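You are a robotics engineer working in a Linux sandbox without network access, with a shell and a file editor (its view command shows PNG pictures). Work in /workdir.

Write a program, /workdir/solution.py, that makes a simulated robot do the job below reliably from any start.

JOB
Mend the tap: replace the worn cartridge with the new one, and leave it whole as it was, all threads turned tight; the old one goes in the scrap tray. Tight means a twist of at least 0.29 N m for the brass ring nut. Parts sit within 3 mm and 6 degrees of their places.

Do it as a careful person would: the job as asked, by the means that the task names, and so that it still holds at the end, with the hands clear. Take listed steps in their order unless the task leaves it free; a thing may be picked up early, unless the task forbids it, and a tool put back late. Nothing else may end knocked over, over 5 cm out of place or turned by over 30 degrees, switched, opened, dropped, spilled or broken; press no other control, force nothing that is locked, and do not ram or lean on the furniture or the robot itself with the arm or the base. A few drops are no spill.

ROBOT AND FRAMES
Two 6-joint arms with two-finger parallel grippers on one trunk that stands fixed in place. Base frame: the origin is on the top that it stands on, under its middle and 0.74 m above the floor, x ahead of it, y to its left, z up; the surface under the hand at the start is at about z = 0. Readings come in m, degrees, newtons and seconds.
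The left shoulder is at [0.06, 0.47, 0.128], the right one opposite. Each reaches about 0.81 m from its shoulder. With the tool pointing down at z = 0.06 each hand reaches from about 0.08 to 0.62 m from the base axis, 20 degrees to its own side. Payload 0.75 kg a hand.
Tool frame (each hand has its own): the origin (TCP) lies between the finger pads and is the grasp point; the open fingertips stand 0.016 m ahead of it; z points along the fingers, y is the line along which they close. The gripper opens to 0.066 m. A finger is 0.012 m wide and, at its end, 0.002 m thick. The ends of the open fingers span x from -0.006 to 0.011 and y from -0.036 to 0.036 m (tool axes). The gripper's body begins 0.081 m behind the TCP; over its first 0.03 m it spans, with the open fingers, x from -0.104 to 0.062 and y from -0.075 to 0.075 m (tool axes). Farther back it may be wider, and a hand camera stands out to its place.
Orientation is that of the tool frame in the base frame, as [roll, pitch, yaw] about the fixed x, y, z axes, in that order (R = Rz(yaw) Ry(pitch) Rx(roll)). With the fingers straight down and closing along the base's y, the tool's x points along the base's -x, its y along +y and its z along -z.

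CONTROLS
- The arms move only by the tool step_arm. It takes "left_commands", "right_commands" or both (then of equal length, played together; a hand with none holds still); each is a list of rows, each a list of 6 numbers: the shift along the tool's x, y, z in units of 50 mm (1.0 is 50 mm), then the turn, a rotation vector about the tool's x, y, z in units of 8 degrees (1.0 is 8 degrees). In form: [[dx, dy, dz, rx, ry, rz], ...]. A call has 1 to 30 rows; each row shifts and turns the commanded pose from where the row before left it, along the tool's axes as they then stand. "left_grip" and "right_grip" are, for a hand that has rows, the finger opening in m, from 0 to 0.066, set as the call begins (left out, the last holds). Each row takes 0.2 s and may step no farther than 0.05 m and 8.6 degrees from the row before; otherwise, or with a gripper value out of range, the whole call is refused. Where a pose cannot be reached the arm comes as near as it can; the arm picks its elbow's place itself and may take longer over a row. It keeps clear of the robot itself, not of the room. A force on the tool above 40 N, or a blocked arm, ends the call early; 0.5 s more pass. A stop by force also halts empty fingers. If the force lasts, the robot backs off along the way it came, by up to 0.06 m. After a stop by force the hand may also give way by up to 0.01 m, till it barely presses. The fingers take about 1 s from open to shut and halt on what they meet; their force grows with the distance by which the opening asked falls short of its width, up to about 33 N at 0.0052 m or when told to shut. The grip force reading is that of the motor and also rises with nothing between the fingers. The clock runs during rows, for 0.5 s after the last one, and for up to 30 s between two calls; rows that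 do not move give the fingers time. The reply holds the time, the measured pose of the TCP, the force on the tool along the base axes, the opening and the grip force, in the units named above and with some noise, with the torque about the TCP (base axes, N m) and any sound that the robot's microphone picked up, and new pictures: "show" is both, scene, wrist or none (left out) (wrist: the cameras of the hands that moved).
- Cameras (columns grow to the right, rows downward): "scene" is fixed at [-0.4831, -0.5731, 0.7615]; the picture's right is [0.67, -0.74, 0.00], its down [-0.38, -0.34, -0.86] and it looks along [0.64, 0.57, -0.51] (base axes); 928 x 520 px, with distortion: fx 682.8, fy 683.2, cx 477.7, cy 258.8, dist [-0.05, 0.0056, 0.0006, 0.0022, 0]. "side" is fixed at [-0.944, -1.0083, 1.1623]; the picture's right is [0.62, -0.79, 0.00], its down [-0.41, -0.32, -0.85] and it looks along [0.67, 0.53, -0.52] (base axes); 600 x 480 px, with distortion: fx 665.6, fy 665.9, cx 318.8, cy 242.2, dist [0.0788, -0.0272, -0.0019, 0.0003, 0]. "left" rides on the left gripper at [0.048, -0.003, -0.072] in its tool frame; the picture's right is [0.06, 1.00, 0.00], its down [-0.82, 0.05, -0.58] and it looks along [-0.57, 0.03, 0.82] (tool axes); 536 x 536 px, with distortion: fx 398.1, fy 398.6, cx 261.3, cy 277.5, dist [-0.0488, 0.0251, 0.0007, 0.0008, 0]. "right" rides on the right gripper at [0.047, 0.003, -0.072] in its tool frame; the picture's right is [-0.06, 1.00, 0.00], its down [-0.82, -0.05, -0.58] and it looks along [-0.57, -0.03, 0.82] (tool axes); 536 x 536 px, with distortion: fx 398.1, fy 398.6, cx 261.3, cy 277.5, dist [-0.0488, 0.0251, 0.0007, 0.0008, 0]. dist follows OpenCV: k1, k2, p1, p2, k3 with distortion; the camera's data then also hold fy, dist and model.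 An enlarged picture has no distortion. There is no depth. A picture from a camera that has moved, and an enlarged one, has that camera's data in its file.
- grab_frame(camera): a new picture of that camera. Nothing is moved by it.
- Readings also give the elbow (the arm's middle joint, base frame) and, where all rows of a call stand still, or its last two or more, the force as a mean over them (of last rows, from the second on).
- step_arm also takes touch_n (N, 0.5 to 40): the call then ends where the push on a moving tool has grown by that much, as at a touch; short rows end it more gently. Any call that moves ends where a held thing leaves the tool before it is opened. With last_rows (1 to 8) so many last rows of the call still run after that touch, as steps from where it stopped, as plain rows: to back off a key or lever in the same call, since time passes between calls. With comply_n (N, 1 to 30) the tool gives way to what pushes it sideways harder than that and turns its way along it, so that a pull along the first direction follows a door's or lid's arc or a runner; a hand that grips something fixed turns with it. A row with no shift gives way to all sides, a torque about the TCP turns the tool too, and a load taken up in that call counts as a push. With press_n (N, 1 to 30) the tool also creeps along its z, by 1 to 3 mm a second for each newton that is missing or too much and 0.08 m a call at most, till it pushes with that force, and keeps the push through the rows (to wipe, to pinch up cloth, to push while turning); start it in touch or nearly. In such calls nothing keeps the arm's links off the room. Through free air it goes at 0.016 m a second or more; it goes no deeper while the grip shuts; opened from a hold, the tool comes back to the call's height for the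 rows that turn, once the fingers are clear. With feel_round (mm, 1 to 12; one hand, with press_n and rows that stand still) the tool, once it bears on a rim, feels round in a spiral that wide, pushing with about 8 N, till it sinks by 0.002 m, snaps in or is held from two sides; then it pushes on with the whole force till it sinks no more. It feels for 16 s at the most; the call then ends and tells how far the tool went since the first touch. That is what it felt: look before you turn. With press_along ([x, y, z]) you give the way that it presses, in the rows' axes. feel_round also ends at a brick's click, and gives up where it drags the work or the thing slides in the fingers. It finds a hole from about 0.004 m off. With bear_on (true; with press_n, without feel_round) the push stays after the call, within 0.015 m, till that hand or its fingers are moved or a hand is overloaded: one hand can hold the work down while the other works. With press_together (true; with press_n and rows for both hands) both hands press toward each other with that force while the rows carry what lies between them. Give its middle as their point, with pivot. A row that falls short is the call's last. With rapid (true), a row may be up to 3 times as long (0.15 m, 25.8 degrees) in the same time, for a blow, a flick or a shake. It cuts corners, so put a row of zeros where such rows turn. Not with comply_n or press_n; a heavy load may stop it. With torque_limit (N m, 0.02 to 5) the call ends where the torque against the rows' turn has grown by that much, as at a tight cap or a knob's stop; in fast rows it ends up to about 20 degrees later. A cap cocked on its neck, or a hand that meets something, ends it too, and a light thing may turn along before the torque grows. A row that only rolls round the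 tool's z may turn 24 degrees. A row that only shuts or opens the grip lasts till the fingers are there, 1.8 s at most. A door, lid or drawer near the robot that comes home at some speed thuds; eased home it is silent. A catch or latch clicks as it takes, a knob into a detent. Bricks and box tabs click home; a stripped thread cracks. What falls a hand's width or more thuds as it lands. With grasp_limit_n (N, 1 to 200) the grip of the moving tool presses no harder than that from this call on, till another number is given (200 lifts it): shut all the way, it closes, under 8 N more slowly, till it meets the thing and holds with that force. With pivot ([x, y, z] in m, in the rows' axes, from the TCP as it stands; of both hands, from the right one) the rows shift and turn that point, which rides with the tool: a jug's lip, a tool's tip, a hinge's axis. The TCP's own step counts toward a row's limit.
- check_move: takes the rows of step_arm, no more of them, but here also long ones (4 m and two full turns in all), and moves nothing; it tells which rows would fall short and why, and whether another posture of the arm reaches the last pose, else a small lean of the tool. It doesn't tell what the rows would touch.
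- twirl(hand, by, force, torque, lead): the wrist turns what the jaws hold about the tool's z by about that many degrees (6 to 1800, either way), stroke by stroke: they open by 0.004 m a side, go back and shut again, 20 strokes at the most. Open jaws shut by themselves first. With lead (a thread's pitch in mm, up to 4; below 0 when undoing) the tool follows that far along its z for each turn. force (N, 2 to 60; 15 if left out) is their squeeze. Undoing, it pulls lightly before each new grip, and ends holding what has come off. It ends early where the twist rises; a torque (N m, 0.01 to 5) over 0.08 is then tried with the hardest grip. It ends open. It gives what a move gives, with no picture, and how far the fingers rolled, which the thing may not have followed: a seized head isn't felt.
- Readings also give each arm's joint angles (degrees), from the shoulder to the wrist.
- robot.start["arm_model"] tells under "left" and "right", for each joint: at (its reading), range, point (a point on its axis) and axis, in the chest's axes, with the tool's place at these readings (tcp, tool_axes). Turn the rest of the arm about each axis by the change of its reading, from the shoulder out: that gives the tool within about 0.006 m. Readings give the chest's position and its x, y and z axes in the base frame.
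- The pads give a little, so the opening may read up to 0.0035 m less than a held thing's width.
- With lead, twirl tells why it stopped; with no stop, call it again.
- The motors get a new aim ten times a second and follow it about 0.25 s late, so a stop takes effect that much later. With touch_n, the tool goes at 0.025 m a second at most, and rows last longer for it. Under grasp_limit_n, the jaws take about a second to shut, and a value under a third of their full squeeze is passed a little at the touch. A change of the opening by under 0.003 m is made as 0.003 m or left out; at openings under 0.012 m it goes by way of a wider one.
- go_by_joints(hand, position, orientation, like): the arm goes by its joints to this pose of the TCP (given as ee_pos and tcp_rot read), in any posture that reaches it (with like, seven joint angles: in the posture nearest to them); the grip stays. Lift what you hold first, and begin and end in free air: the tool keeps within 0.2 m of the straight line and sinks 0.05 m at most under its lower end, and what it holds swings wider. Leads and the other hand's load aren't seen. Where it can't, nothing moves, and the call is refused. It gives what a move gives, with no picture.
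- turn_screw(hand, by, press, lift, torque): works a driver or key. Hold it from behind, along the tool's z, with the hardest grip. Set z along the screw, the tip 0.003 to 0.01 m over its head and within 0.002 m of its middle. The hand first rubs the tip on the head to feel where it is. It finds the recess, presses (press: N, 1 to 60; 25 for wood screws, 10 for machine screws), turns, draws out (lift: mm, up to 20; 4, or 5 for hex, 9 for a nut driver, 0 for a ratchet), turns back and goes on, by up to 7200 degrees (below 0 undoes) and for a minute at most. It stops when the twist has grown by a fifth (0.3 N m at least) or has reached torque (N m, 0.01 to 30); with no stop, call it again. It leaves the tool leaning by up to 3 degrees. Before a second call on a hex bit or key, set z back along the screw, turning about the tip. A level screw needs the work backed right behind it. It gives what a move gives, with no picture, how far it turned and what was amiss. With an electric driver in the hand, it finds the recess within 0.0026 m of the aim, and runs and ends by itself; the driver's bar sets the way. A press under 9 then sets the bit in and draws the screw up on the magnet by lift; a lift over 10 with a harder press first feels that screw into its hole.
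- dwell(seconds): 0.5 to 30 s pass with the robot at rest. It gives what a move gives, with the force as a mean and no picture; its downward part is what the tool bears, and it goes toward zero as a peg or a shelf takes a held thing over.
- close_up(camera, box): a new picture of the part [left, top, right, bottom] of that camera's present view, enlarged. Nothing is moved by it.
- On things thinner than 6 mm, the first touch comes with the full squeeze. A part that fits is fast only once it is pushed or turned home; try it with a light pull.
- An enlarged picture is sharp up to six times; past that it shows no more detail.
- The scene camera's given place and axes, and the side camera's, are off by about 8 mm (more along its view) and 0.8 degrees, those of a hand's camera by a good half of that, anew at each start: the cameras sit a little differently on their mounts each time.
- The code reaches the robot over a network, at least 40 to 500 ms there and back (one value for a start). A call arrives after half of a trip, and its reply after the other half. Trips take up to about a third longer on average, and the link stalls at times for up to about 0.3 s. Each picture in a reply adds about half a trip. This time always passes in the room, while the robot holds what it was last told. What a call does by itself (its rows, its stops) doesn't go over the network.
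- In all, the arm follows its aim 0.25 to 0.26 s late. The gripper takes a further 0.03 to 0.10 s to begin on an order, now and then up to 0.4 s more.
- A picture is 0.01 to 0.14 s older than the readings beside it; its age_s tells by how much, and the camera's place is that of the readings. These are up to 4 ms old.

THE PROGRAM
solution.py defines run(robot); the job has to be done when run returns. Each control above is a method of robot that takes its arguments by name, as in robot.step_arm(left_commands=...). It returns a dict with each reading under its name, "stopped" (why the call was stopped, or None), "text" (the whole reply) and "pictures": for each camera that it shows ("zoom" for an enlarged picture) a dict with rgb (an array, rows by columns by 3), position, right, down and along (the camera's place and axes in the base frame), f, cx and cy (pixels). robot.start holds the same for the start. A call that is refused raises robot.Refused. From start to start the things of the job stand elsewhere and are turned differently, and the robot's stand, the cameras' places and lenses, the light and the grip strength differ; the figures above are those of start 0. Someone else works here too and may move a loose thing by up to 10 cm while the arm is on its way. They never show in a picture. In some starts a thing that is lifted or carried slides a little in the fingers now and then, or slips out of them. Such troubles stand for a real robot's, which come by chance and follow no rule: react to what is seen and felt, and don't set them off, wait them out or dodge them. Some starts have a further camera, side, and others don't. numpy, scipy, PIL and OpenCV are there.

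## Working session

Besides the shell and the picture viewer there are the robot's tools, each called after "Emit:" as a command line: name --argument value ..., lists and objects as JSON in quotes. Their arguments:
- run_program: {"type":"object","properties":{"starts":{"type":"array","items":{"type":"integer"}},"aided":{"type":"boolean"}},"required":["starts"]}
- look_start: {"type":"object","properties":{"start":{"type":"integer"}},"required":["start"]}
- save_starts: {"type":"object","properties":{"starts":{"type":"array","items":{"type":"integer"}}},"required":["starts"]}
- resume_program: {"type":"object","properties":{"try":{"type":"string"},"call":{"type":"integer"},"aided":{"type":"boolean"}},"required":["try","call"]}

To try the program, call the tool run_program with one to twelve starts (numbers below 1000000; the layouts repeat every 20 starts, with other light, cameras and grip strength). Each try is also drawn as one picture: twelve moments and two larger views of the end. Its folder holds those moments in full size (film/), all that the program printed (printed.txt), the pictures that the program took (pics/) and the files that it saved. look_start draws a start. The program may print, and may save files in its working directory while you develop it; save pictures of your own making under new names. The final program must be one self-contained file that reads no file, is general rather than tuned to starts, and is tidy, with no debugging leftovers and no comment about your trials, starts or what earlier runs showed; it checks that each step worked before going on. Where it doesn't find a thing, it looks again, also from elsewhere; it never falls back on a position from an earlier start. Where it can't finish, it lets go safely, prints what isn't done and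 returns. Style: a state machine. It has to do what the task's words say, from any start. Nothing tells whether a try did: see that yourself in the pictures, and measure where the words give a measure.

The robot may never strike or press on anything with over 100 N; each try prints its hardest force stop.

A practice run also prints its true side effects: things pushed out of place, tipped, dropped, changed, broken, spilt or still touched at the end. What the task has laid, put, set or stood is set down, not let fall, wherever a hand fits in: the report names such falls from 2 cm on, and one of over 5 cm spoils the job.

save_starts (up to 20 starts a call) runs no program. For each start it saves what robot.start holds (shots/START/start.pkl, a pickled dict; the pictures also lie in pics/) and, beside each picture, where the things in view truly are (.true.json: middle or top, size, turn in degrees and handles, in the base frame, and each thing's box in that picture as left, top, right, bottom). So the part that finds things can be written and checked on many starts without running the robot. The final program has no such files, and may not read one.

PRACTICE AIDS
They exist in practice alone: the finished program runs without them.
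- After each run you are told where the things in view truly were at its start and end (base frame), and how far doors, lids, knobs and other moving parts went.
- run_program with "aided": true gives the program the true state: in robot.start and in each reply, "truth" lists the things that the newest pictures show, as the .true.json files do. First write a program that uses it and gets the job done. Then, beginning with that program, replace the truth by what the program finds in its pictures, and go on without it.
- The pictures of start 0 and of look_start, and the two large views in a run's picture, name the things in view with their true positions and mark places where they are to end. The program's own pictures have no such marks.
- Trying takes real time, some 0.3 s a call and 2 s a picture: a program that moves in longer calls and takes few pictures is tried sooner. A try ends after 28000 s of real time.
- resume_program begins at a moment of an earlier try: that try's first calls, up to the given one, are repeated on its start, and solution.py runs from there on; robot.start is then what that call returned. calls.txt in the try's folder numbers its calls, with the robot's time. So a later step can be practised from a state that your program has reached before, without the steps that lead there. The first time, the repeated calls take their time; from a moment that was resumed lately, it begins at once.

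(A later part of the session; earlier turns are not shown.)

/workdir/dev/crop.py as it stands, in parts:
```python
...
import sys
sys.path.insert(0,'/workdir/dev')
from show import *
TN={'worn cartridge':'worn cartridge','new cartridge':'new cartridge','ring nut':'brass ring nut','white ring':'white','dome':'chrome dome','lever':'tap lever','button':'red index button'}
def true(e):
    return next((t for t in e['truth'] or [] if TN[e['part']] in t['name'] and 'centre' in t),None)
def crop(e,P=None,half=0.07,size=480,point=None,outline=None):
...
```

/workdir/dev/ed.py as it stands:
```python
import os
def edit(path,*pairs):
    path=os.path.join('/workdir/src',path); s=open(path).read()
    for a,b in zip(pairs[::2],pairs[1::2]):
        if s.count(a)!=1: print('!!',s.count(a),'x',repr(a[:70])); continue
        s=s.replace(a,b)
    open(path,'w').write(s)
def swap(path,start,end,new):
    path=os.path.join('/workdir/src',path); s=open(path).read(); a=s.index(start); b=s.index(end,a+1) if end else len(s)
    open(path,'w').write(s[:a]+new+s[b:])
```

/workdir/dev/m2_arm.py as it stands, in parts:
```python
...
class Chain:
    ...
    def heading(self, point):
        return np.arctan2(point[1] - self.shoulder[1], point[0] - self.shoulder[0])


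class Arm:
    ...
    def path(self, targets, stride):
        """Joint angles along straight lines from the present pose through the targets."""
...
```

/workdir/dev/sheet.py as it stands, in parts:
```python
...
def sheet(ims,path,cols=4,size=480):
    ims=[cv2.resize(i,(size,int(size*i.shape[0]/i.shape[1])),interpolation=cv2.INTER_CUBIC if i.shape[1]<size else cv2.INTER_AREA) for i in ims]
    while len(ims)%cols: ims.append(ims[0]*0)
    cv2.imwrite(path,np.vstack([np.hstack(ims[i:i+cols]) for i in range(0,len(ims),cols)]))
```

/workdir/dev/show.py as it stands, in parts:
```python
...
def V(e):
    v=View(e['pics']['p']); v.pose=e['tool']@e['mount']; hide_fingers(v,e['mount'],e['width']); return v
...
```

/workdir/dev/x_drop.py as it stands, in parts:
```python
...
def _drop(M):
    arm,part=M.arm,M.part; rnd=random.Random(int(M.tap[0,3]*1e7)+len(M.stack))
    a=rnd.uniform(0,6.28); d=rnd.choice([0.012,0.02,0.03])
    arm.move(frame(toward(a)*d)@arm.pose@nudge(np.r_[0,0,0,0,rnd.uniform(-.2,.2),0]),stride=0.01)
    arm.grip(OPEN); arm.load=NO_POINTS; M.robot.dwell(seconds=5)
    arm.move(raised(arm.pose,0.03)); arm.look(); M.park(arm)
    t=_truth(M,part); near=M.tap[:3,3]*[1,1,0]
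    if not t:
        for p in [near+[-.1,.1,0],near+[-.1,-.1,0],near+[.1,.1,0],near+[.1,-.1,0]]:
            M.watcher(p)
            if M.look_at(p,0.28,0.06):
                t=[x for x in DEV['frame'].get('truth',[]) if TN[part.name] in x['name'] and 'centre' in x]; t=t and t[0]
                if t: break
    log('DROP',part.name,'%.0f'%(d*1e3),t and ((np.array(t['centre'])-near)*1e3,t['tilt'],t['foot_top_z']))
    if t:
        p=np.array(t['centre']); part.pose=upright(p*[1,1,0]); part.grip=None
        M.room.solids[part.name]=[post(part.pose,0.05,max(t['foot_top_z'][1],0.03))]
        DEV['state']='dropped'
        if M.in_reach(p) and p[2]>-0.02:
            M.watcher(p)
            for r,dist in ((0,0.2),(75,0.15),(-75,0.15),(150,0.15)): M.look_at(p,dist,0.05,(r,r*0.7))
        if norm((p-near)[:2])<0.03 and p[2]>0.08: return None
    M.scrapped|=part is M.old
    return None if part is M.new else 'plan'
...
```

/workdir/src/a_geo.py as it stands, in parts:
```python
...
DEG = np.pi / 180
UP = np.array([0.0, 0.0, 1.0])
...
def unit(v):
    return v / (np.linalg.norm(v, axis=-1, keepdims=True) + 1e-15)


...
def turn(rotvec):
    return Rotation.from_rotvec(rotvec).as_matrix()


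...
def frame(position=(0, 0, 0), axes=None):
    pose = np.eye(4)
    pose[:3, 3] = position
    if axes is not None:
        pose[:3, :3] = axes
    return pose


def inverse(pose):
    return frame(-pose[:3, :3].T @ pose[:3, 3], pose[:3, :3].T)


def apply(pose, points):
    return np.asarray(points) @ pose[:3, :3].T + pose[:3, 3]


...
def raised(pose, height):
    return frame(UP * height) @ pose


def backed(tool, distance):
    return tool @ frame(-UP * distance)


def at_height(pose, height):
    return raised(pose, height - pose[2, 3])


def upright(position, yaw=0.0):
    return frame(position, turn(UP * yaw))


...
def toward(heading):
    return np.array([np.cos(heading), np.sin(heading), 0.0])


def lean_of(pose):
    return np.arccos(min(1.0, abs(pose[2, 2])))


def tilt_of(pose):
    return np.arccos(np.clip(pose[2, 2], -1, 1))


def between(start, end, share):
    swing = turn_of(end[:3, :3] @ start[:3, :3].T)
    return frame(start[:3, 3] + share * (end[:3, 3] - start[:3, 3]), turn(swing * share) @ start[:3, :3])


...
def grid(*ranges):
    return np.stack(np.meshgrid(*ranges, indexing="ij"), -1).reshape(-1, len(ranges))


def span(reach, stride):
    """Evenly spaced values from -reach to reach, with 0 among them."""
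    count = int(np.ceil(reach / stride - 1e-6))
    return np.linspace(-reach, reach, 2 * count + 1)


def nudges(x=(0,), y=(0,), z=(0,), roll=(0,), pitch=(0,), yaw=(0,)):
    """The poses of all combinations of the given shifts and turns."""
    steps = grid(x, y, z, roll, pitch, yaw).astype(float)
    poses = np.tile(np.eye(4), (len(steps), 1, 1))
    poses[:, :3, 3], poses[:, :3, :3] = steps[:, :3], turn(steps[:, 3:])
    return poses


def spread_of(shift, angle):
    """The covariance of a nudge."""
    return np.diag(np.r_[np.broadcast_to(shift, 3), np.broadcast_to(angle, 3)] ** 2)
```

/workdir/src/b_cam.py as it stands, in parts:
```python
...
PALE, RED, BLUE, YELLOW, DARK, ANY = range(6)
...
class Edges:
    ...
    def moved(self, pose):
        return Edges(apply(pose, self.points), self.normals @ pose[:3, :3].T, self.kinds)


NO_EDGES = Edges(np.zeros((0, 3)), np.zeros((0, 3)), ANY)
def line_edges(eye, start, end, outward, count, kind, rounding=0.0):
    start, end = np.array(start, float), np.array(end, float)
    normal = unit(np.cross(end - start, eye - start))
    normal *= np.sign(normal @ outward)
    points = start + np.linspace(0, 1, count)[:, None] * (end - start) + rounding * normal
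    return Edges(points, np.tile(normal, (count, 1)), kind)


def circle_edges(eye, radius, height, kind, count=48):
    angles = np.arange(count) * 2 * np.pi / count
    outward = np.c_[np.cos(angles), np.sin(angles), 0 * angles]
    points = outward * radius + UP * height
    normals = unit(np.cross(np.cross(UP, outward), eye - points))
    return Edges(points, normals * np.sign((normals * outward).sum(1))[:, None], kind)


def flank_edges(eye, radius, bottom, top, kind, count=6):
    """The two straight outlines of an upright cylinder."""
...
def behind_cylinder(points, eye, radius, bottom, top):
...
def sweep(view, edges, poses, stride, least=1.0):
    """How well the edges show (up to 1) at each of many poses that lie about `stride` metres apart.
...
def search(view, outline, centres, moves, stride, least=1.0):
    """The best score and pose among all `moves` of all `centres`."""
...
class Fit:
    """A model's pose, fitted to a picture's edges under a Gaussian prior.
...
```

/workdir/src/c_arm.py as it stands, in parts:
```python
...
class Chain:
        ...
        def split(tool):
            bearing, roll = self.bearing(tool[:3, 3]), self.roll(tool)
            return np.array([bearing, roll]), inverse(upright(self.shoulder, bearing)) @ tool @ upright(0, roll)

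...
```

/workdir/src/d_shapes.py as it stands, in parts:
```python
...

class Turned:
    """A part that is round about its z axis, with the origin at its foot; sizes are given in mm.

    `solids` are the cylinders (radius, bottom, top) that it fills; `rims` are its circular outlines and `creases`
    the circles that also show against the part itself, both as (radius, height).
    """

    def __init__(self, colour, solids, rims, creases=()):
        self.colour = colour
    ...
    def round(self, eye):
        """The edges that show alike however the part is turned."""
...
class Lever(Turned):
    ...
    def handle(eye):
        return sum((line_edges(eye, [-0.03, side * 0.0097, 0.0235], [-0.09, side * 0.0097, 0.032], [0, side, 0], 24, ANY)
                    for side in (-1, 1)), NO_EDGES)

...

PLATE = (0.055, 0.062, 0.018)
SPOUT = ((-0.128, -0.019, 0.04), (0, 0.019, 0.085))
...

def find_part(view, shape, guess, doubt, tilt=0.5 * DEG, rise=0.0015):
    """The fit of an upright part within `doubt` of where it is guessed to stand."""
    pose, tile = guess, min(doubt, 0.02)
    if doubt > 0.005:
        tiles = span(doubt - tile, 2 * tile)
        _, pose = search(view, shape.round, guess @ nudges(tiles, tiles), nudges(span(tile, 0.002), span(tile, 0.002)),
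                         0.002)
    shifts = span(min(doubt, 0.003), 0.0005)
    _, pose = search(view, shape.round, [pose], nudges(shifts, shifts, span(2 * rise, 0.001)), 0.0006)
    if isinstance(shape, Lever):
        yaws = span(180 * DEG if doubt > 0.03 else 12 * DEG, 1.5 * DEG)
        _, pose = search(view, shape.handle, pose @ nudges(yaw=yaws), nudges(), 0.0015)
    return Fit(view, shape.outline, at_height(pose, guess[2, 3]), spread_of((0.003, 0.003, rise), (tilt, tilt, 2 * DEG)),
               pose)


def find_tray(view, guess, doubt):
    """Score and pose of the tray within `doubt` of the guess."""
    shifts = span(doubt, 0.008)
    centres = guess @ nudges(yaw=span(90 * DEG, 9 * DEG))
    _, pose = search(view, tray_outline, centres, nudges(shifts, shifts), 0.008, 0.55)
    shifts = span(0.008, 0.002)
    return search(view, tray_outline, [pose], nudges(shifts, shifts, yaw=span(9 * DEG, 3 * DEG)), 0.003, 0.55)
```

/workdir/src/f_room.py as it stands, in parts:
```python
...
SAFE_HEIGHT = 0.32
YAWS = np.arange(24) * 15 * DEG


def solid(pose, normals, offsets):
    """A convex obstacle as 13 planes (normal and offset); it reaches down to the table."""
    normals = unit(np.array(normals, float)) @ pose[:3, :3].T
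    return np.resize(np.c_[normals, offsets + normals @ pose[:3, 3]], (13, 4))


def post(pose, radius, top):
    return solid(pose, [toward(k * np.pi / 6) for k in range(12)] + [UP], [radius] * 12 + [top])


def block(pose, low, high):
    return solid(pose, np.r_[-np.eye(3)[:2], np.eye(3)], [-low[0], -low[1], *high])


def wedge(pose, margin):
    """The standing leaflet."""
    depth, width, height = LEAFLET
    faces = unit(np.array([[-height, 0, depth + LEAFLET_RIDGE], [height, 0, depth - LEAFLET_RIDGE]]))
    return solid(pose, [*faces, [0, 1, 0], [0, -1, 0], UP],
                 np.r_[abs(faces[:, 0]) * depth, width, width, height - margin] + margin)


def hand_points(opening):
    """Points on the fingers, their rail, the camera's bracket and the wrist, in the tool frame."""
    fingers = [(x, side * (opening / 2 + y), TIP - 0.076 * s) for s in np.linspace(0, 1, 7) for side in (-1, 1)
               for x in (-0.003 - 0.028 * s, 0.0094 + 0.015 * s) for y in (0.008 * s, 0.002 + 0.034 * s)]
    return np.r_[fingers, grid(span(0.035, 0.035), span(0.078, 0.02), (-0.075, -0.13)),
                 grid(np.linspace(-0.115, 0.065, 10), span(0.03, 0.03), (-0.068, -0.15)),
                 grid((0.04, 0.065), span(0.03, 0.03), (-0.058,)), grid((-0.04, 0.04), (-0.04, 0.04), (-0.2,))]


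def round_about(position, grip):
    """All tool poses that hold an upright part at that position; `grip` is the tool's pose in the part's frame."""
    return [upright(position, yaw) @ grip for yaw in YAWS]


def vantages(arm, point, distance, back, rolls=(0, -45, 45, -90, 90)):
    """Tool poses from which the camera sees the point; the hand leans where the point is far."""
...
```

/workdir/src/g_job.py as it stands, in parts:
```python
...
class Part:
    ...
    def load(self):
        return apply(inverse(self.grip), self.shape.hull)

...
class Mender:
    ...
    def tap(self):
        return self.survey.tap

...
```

View /tmp/a.png

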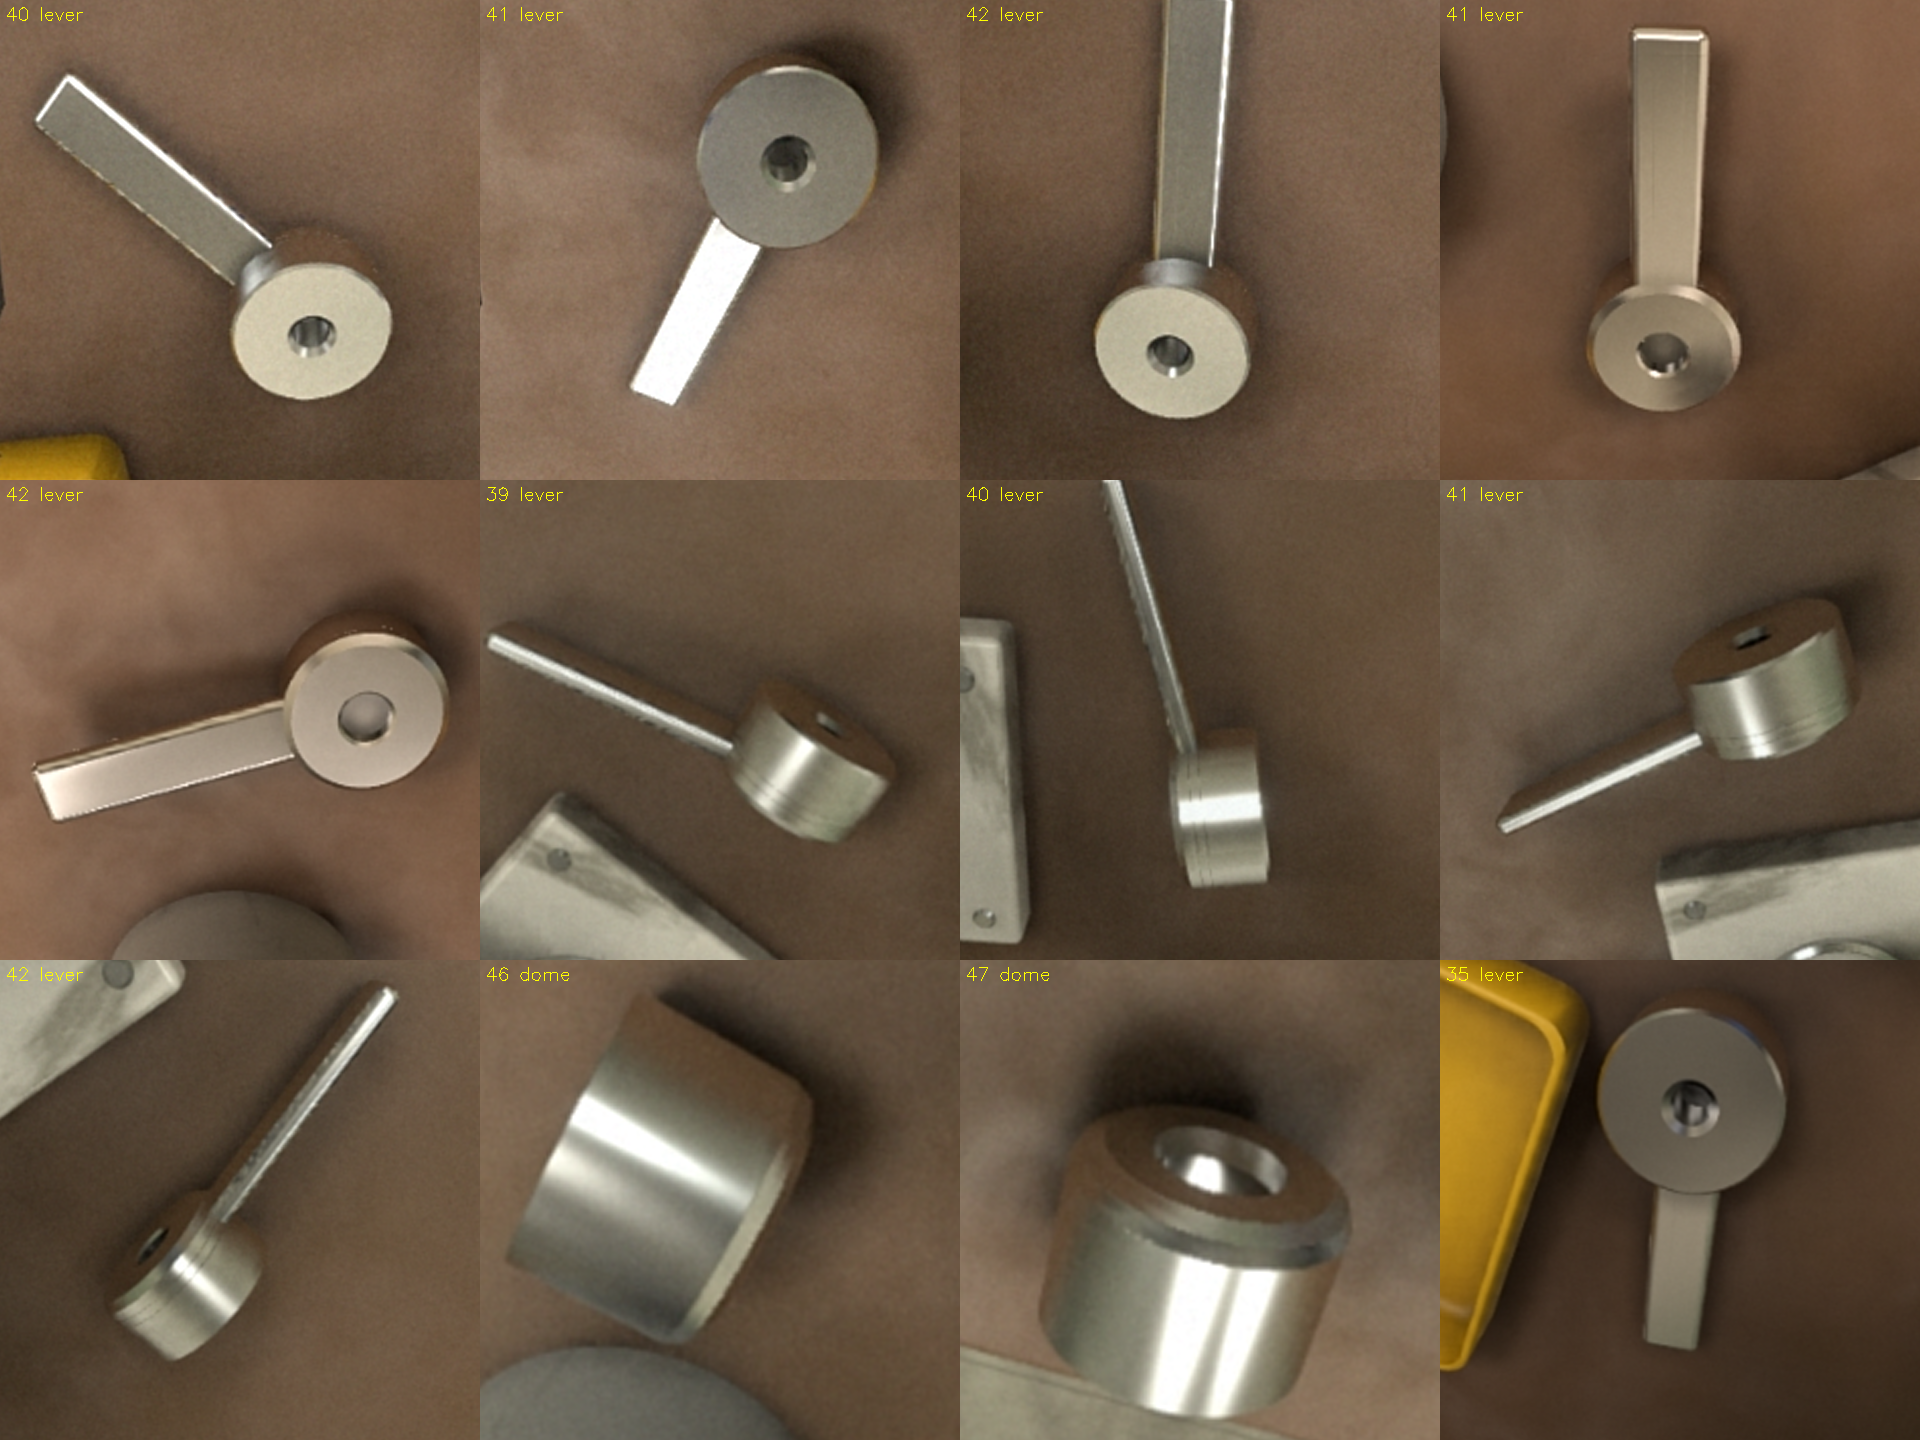

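```bash
cd /workdir; cp -r src keep/src_024; PYTHONPATH=/workdir/dev python3 - <<'E'
from ed import *
edit('a_geo.py','''def at_height(pose, height):''','''def backed(tool, distance):
    return tool @ frame(-UP * distance)


def at_height(pose, height):''','''def between(start, end, share):''','''def tilt_of(pose):
    return np.arccos(np.clip(pose[2, 2], -1, 1))


def between(start, end, share):''')
swap('d_shapes.py','class Turned:','PLATE = (','''YAWS = np.arange(24) * 15 * DEG


def drum(radius, bottom, top):
    """Corner points of a cylinder about z."""
    return np.array([radius * toward(yaw) + UP * z for yaw in YAWS[::2] for z in (bottom, top)])


def brick(low, high):
    return grid(*zip(low, high)).astype(float)


def glints(normals, points, eye, up):
    """Whether polished faces with these normals mirror the room above them rather than the table."""
    sight = unit(eye - points)
    facing = (normals * sight).sum(-1)
    return (facing > 0.05) & (2 * facing * (normals @ up) - sight @ up > 0.05)


class Turned:
    """A part that is round about its z axis, with the origin at its foot; sizes are given in mm.

    `solids` are the cylinders (radius, bottom, top) that it fills; `rims` are its circular outlines and `creases`
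    the circles that also show against the part itself, both as (radius, height). It comes to rest at `tilts`
    (degrees about its x), and drops into these rests by itself when it is let go at one of the `tips`.
    """

    def __init__(self, colour, solids, rims, creases, tilts=(0, 90, 180), tips=(6, 12, 96, 102)):
        self.colour = colour
        self.solids, self.rims, self.creases = (np.array(rows, float) / 1000 for rows in (solids, rims, creases))
        self.radius, self.height = self.solids[:, 0].max(), self.solids[:, 2].max()
        self.middle = UP * self.height / 2
        self.pieces = [drum(*solid) for solid in self.solids if solid[2] - solid[1] > 0.002]
        self.tilts, self.tips = tilts, tips

    @property
    def hull(self):
        return np.concatenate(self.pieces)

    def lowest(self, pose):
        return apply(pose, self.hull)[:, 2].min()

    def resting(self, axes):
        """Its pose with these axes on the table, the middle over the origin."""
        pose = frame(-axes @ self.middle, axes)
        return raised(pose, -self.lowest(pose))

    def rests(self):
        return [self.resting(turn([tilt * DEG, 0, 0])) for tilt in self.tilts]

    def releases(self):
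        """The poses in which it may be let go, the most upright first."""
        return [self.resting(turn([side * tilt * DEG, 0, 0]))
                for tilt in sorted(self.tilts + self.tips) for side in ((1, -1) if tilt % 180 else (1,))]

    def spins(self, pose):
        """Whether it is the same to the hand from every heading."""
        return lean_of(pose) < 5 * DEG

    def aliases(self, pose):
        """The poses that are the same as this one, with x level."""
        if self.spins(pose):
            return pose @ nudges(yaw=YAWS)
        return [pose @ upright(0, np.arctan2(-pose[2, 0], pose[2, 1]))]

    def perches(self):
        """The turns with which it may lie on top of the tap."""
        return nudges(roll=span(50 * DEG, 10 * DEG), pitch=span(50 * DEG, 10 * DEG))

    def hides(self, points, eye, margin=0.0):
        return np.any([behind_cylinder(points, eye, radius + margin, bottom - margin, top + margin)
                       for radius, bottom, top in self.solids], axis=0)

    def marks(self, eye, up):
        return sum((circle_edges(eye, radius, height, ANY) for radius, height in self.creases), NO_EDGES)

    def outline(self, eye, up):
        """The edges that show from the eye; `up` is the way up in its own frame."""
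        outline = sum((circle_edges(eye, radius, height, self.colour) for radius, height in self.rims), NO_EDGES)
        for radius, bottom, top in self.solids:
            if top - bottom > 0.012 and (self.colour != ANY or abs(up[2]) < 0.7):
                outline += flank_edges(eye, radius, bottom + 0.001, top - 0.001, self.colour)
        beyond = outline.points + 0.0005 * outline.normals
        edges = outline.only(~self.hides(beyond + unit(beyond - eye), eye)) + self.marks(eye, up)
        return edges.only(~self.hides(edges.points, eye, -0.0004))

    def seen_in(self, base, pose):
        """Its outline at a pose, as a model whose own frame is `base`."""
        within = inverse(base) @ pose
        return lambda eye: self.outline(apply(inverse(within), eye), pose[2, :3]).moved(within)


class Polished(Turned):
    """A chrome part, of which only the glinting faces stand out."""

    def marks(self, eye, up):
        edges = super().marks(eye, up)
        ends = UP * np.sign(edges.points[:, 2:] - self.height / 2)
        sides = unit(edges.points * [1, 1, 0])
        return edges.only(glints(ends, edges.points, eye, up) | glints(sides, edges.points, eye, up))


class Lever(Polished):
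    """A round hub with a flat handle toward -x."""

    HANDLE = frame([-0.06, 0, 0.0247], turn([0, 8 * DEG, 0]))
    HALF = np.array([0.036, 0.0097, 0.003])

    def __init__(self, *sizes):
        super().__init__(*sizes, tips=(28, 35, 42, 97, 104))
        self.middle = np.array([-0.025, 0, 0.017])
        self.pieces.append(apply(self.HANDLE, np.r_[brick(-self.HALF, self.HALF), brick(-self.HALF / [3, 1, 1], self.HALF / [3, 1, 1])]))

    def rests(self):
        sides = [turn([side * np.pi / 2, 0, 0]) @ turn(UP * side * 8.5 * DEG) for side in (1, -1)]
        return [self.resting(axes) for axes in (np.eye(3), *sides, turn([0, 4 * DEG, 0]) @ turn([np.pi, 0, 0]))]

    def spins(self, pose):
        return False

    def aliases(self, pose):
        return [pose]

    def perches(self):
        return nudges(roll=span(20 * DEG, 10 * DEG), pitch=np.arange(-24, 9, 8) * DEG, yaw=span(64 * DEG, 8 * DEG))

    def marks(self, eye, up):
        hub = super().marks(eye, up)
        hub = hub.only((hub.points[:, 0] > -0.012) | (abs(hub.points[:, 1]) > 0.013) | (hub.points[:, 2] < 0.01))
        eye, up = apply(inverse(self.HANDLE), eye), up @ self.HANDLE[:3, :3]
        handle, (length, across, thick) = NO_EDGES, np.diag(self.HALF)
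        for face, side in ((thick, across), (-thick, across), (across, thick), (-across, thick)):
            if glints(unit(face), face, eye, up):
                for edge in (side, -side):
                    handle += line_edges(eye, face + edge - 0.85 * length, face + edge + 0.85 * length, edge, 24, ANY)
                handle += line_edges(eye, face - length - 0.6 * side, face - length + 0.6 * side, -length, 4, ANY)
        return hub + handle.moved(self.HANDLE)


CARTRIDGE = [(17.5, 0, 36), (16.5, 36, 37), (12, 37, 56), (11, 56, 57), (4.8, 57, 75)]
SHAPES = {
    "worn cartridge": Turned(ANY, CARTRIDGE, [(17.4, 1), (17.4, 36), (11.8, 56)], [(4.8, 74)], (0, 90), (6, 12)),
    "new cartridge": Turned(BLUE, CARTRIDGE, [(17.4, 6), (17.4, 36), (11.8, 56)], [(4.8, 74)], (0, 90), (6, 12)),
    "ring nut": Turned(YELLOW, [(24.2, 0, 20)], [(24.2, 0.5), (23.8, 19.5)], [(12.4, 20), (21, 0)]),
    "white ring": Turned(PALE, [(20.6, 0, 9)], [(20.6, 0.5), (20.6, 8.5)], [(13.5, 9), (13.5, 0)], (0, 90), (20, 40)),
    "dome": Polished(ANY, [(27.3, 0, 34), (25.4, 34, 36.6), (21.5, 36.6, 39)], [],
                     [(21.5, 39), (25.5, 36.6), (12.7, 39), (27.2, 0), (25, 0)]),
    "lever": Lever(ANY, [(23.8, 0, 24.5), (21, 24.5, 27)], [], [(21, 27), (23.6, 24.5), (8.2, 27), (23.6, 0), (7, 0)]),
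    "button": Turned(RED, [(6.5, 0, 8), (10.8, 8, 15), (9.8, 15, 16)], [(10.8, 8.5), (10.8, 15), (6.4, 0.5)], [(6.4, 0)],
                     (0, 53, 90, 180)),
}

''')
swap('d_shapes.py','def find_part(','def find_tray(','''def find_part(view, shape, guess, doubt, tilt=0.5 * DEG, rise=0.0015):
    """Share and pose of a part that lies about as guessed, within `doubt` sideways."""
    pose = level = frame(apply(guess, shape.middle))
    outline = shape.seen_in(level, guess)
    if doubt > 0.005:
        yaws = span(0 if shape.spins(guess) else 12 * DEG, 2 * DEG)
        _, pose = search(view, outline, level @ nudges(yaw=yaws), nudges(span(doubt, 0.002), span(doubt, 0.002)), 0.002)
    shifts = span(min(doubt, 0.003), 0.0005)
    _, pose = search(view, outline, [pose], nudges(shifts, shifts, span(2 * rise, 0.001)), 0.0006)
    fit = Fit(view, outline, at_height(pose, level[2, 3]), spread_of((0.003, 0.003, rise), (tilt, tilt, 3 * DEG)), pose)
    return fit.share, fit.pose @ inverse(level) @ guess


def make_out(views, shape, guesses, doubt, depth):
    """Share and pose of a part that lies like one of the guesses, within `doubt` sideways and `depth` in height.

    Each view proposes poses; those on which all views agree best are fitted.
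    """
    def middle_of(pose):
        return frame(apply(pose, shape.middle))

    def best_of(views, pose, moves, stride):
        level = middle_of(pose)
        outline = shape.seen_in(level, pose)
        scores = sum(sweep(view, outline(view.pose[:3, 3] - level[:3, 3]).only(slice(0, None, 2)), level @ moves, stride, 0.6)
                     for view in views)
        return scores.max(), level @ moves[scores.argmax()] @ inverse(level) @ pose

    def leading(scored, count):
        return [pose for _, pose in sorted(scored, key=lambda each: -each[0])[:count]]

    stride, agreed = min(0.004, shape.radius / 4), []
    sideways, near = nudges(span(doubt, stride), span(doubt, stride)), span(stride, stride / 2)
    for view in views:
        for pose in leading((best_of([view], guess, sideways, stride) for guess in guesses), 12):
            sight = middle_of(pose)[:3, 3] - view.pose[:3, 3]
            moves = np.concatenate([frame(sight * rise / sight[2]) @ nudges(near, near) for rise in span(depth, stride / 2)])
            agreed.append(best_of(views, pose, moves, stride / 2))
    fitted, near, turns = [], span(0.0015, 0.0015), span(4 * DEG, 4 * DEG)
    for pose in leading(agreed, 8):
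        for _ in range(2):
            _, pose = best_of(views, pose, nudges(near, near, near, turns, turns, turns), 0.0015)
        fits = [find_part(view, shape, pose, 0.003, 2 * DEG, 0.001) for view in views]
        fitted.append((np.mean([share for share, _ in fits]), pose))
    return max(fitted, key=lambda each: each[0])


''')
edit('f_room.py','YAWS = np.arange(24) * 15 * DEG\n','')
E
cat > dev/tloc.py <<'E'
import sys,time,itertools
sys.path.insert(0,'/workdir/dev')
from crop import *
SEAT={'dome':0.1,'ring nut':0.103,'button':0.16,'lever':0.14,'white ring':0.123,'new cartridge':0.082,'worn cartridge':0.082}
ims=[]; rng=np.random.default_rng(0)
only=sys.argv[1].split(',')
for run in sys.argv[2:]:
    R=load(run)
    for part,es in itertools.groupby([e for e in R if e['state']=='dropped'],key=lambda e:e['part']):
        if only!=['all'] and part not in only: continue
        es=list(es)[:3]; t=true(es[0]); c=np.array(t['centre']); S=SHAPES[part]; views=[V(e) for e in es]; t0=time.time()
        if c[2]>0.08:
            mid=frame(apply(es[0]['tap'],UP*(SEAT[part]+0.014)+S.middle),es[0]['tap'][:3,:3])
            share,P=make_out(views,S,mid@S.perches()@frame(-S.middle),0.02,0.018)
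        else:
            p=c*[1,1,0]+np.r_[rng.uniform(-.012,.012,2),0.018*(t['foot_top_z'][0]>0.015)]
            share,P=make_out(views,S,[upright(p,y)@r for r in S.rests() for y in span(0 if S.spins(r) else 176*DEG,8*DEG)],0.035 if part=='lever' else 0.02,0.012)
        box=np.array([-0.0365,0,0.017]) if part=='lever' else S.middle
        print(run,part,'share %.2f'%share,'err',np.round((apply(P,box)-c)*1e3,1),'tilt %.0f true %d'%(tilt_of(P)/DEG,t['tilt']),'%.0fs'%(time.time()-t0),flush=True)
        for e in es: ims.append(crop(e,frame(),half=0.07 if part=='lever' else 0.045 if part!='button' else 0.025,size=320,point=c,outline=S.seen_in(frame(),P)))
        ims+= [ims[-1]*0]*(3-len(es))
sheet(ims,'/tmp/a.png',cols=6,size=320)
E
python3 dev/tloc.py lever,dome 024_start20 024_start22 024_start28 024_start30 024_start31 024_start34
```

```text
024_start20 lever share 0.68 err [-1.7 -6.3 -3.9] tilt 176 true 176 6s
024_start20 dome share 0.81 err [ 3.2 -8.4 -2.5] tilt 24 true 23 2s
024_start22 lever share 0.69 err [-3.1 -3.9 -3.9] tilt 4 true 0 6s
024_start22 dome share 0.89 err [-4.  -1.8 -1. ] tilt 28 true 31 2s
024_start28 lever share 0.41 err [-24.9  17.8 -14.1] tilt 99 true 141 5s
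024_start28 dome share 0.62 err [-1.7  0.5  2. ] tilt 38 true 32 2s
024_start30 lever share 0.76 err [ 2.7 -0.2 -2.9] tilt 176 true 176 5s
024_start31 lever share 0.62 err [-7.2 -2.6 -3.1] tilt 90 true 90 4s
024_start31 dome share 0.84 err [-10.8  -5.   -1.2] tilt 90 true 90 1s
024_start34 lever share 0.74 err [ 0.2 -1.3 -3.5] tilt 176 true 176 5s
024_start34 dome share 0.76 err [ 3.5  2.2 -0.7] tilt 90 true 90 1s
```

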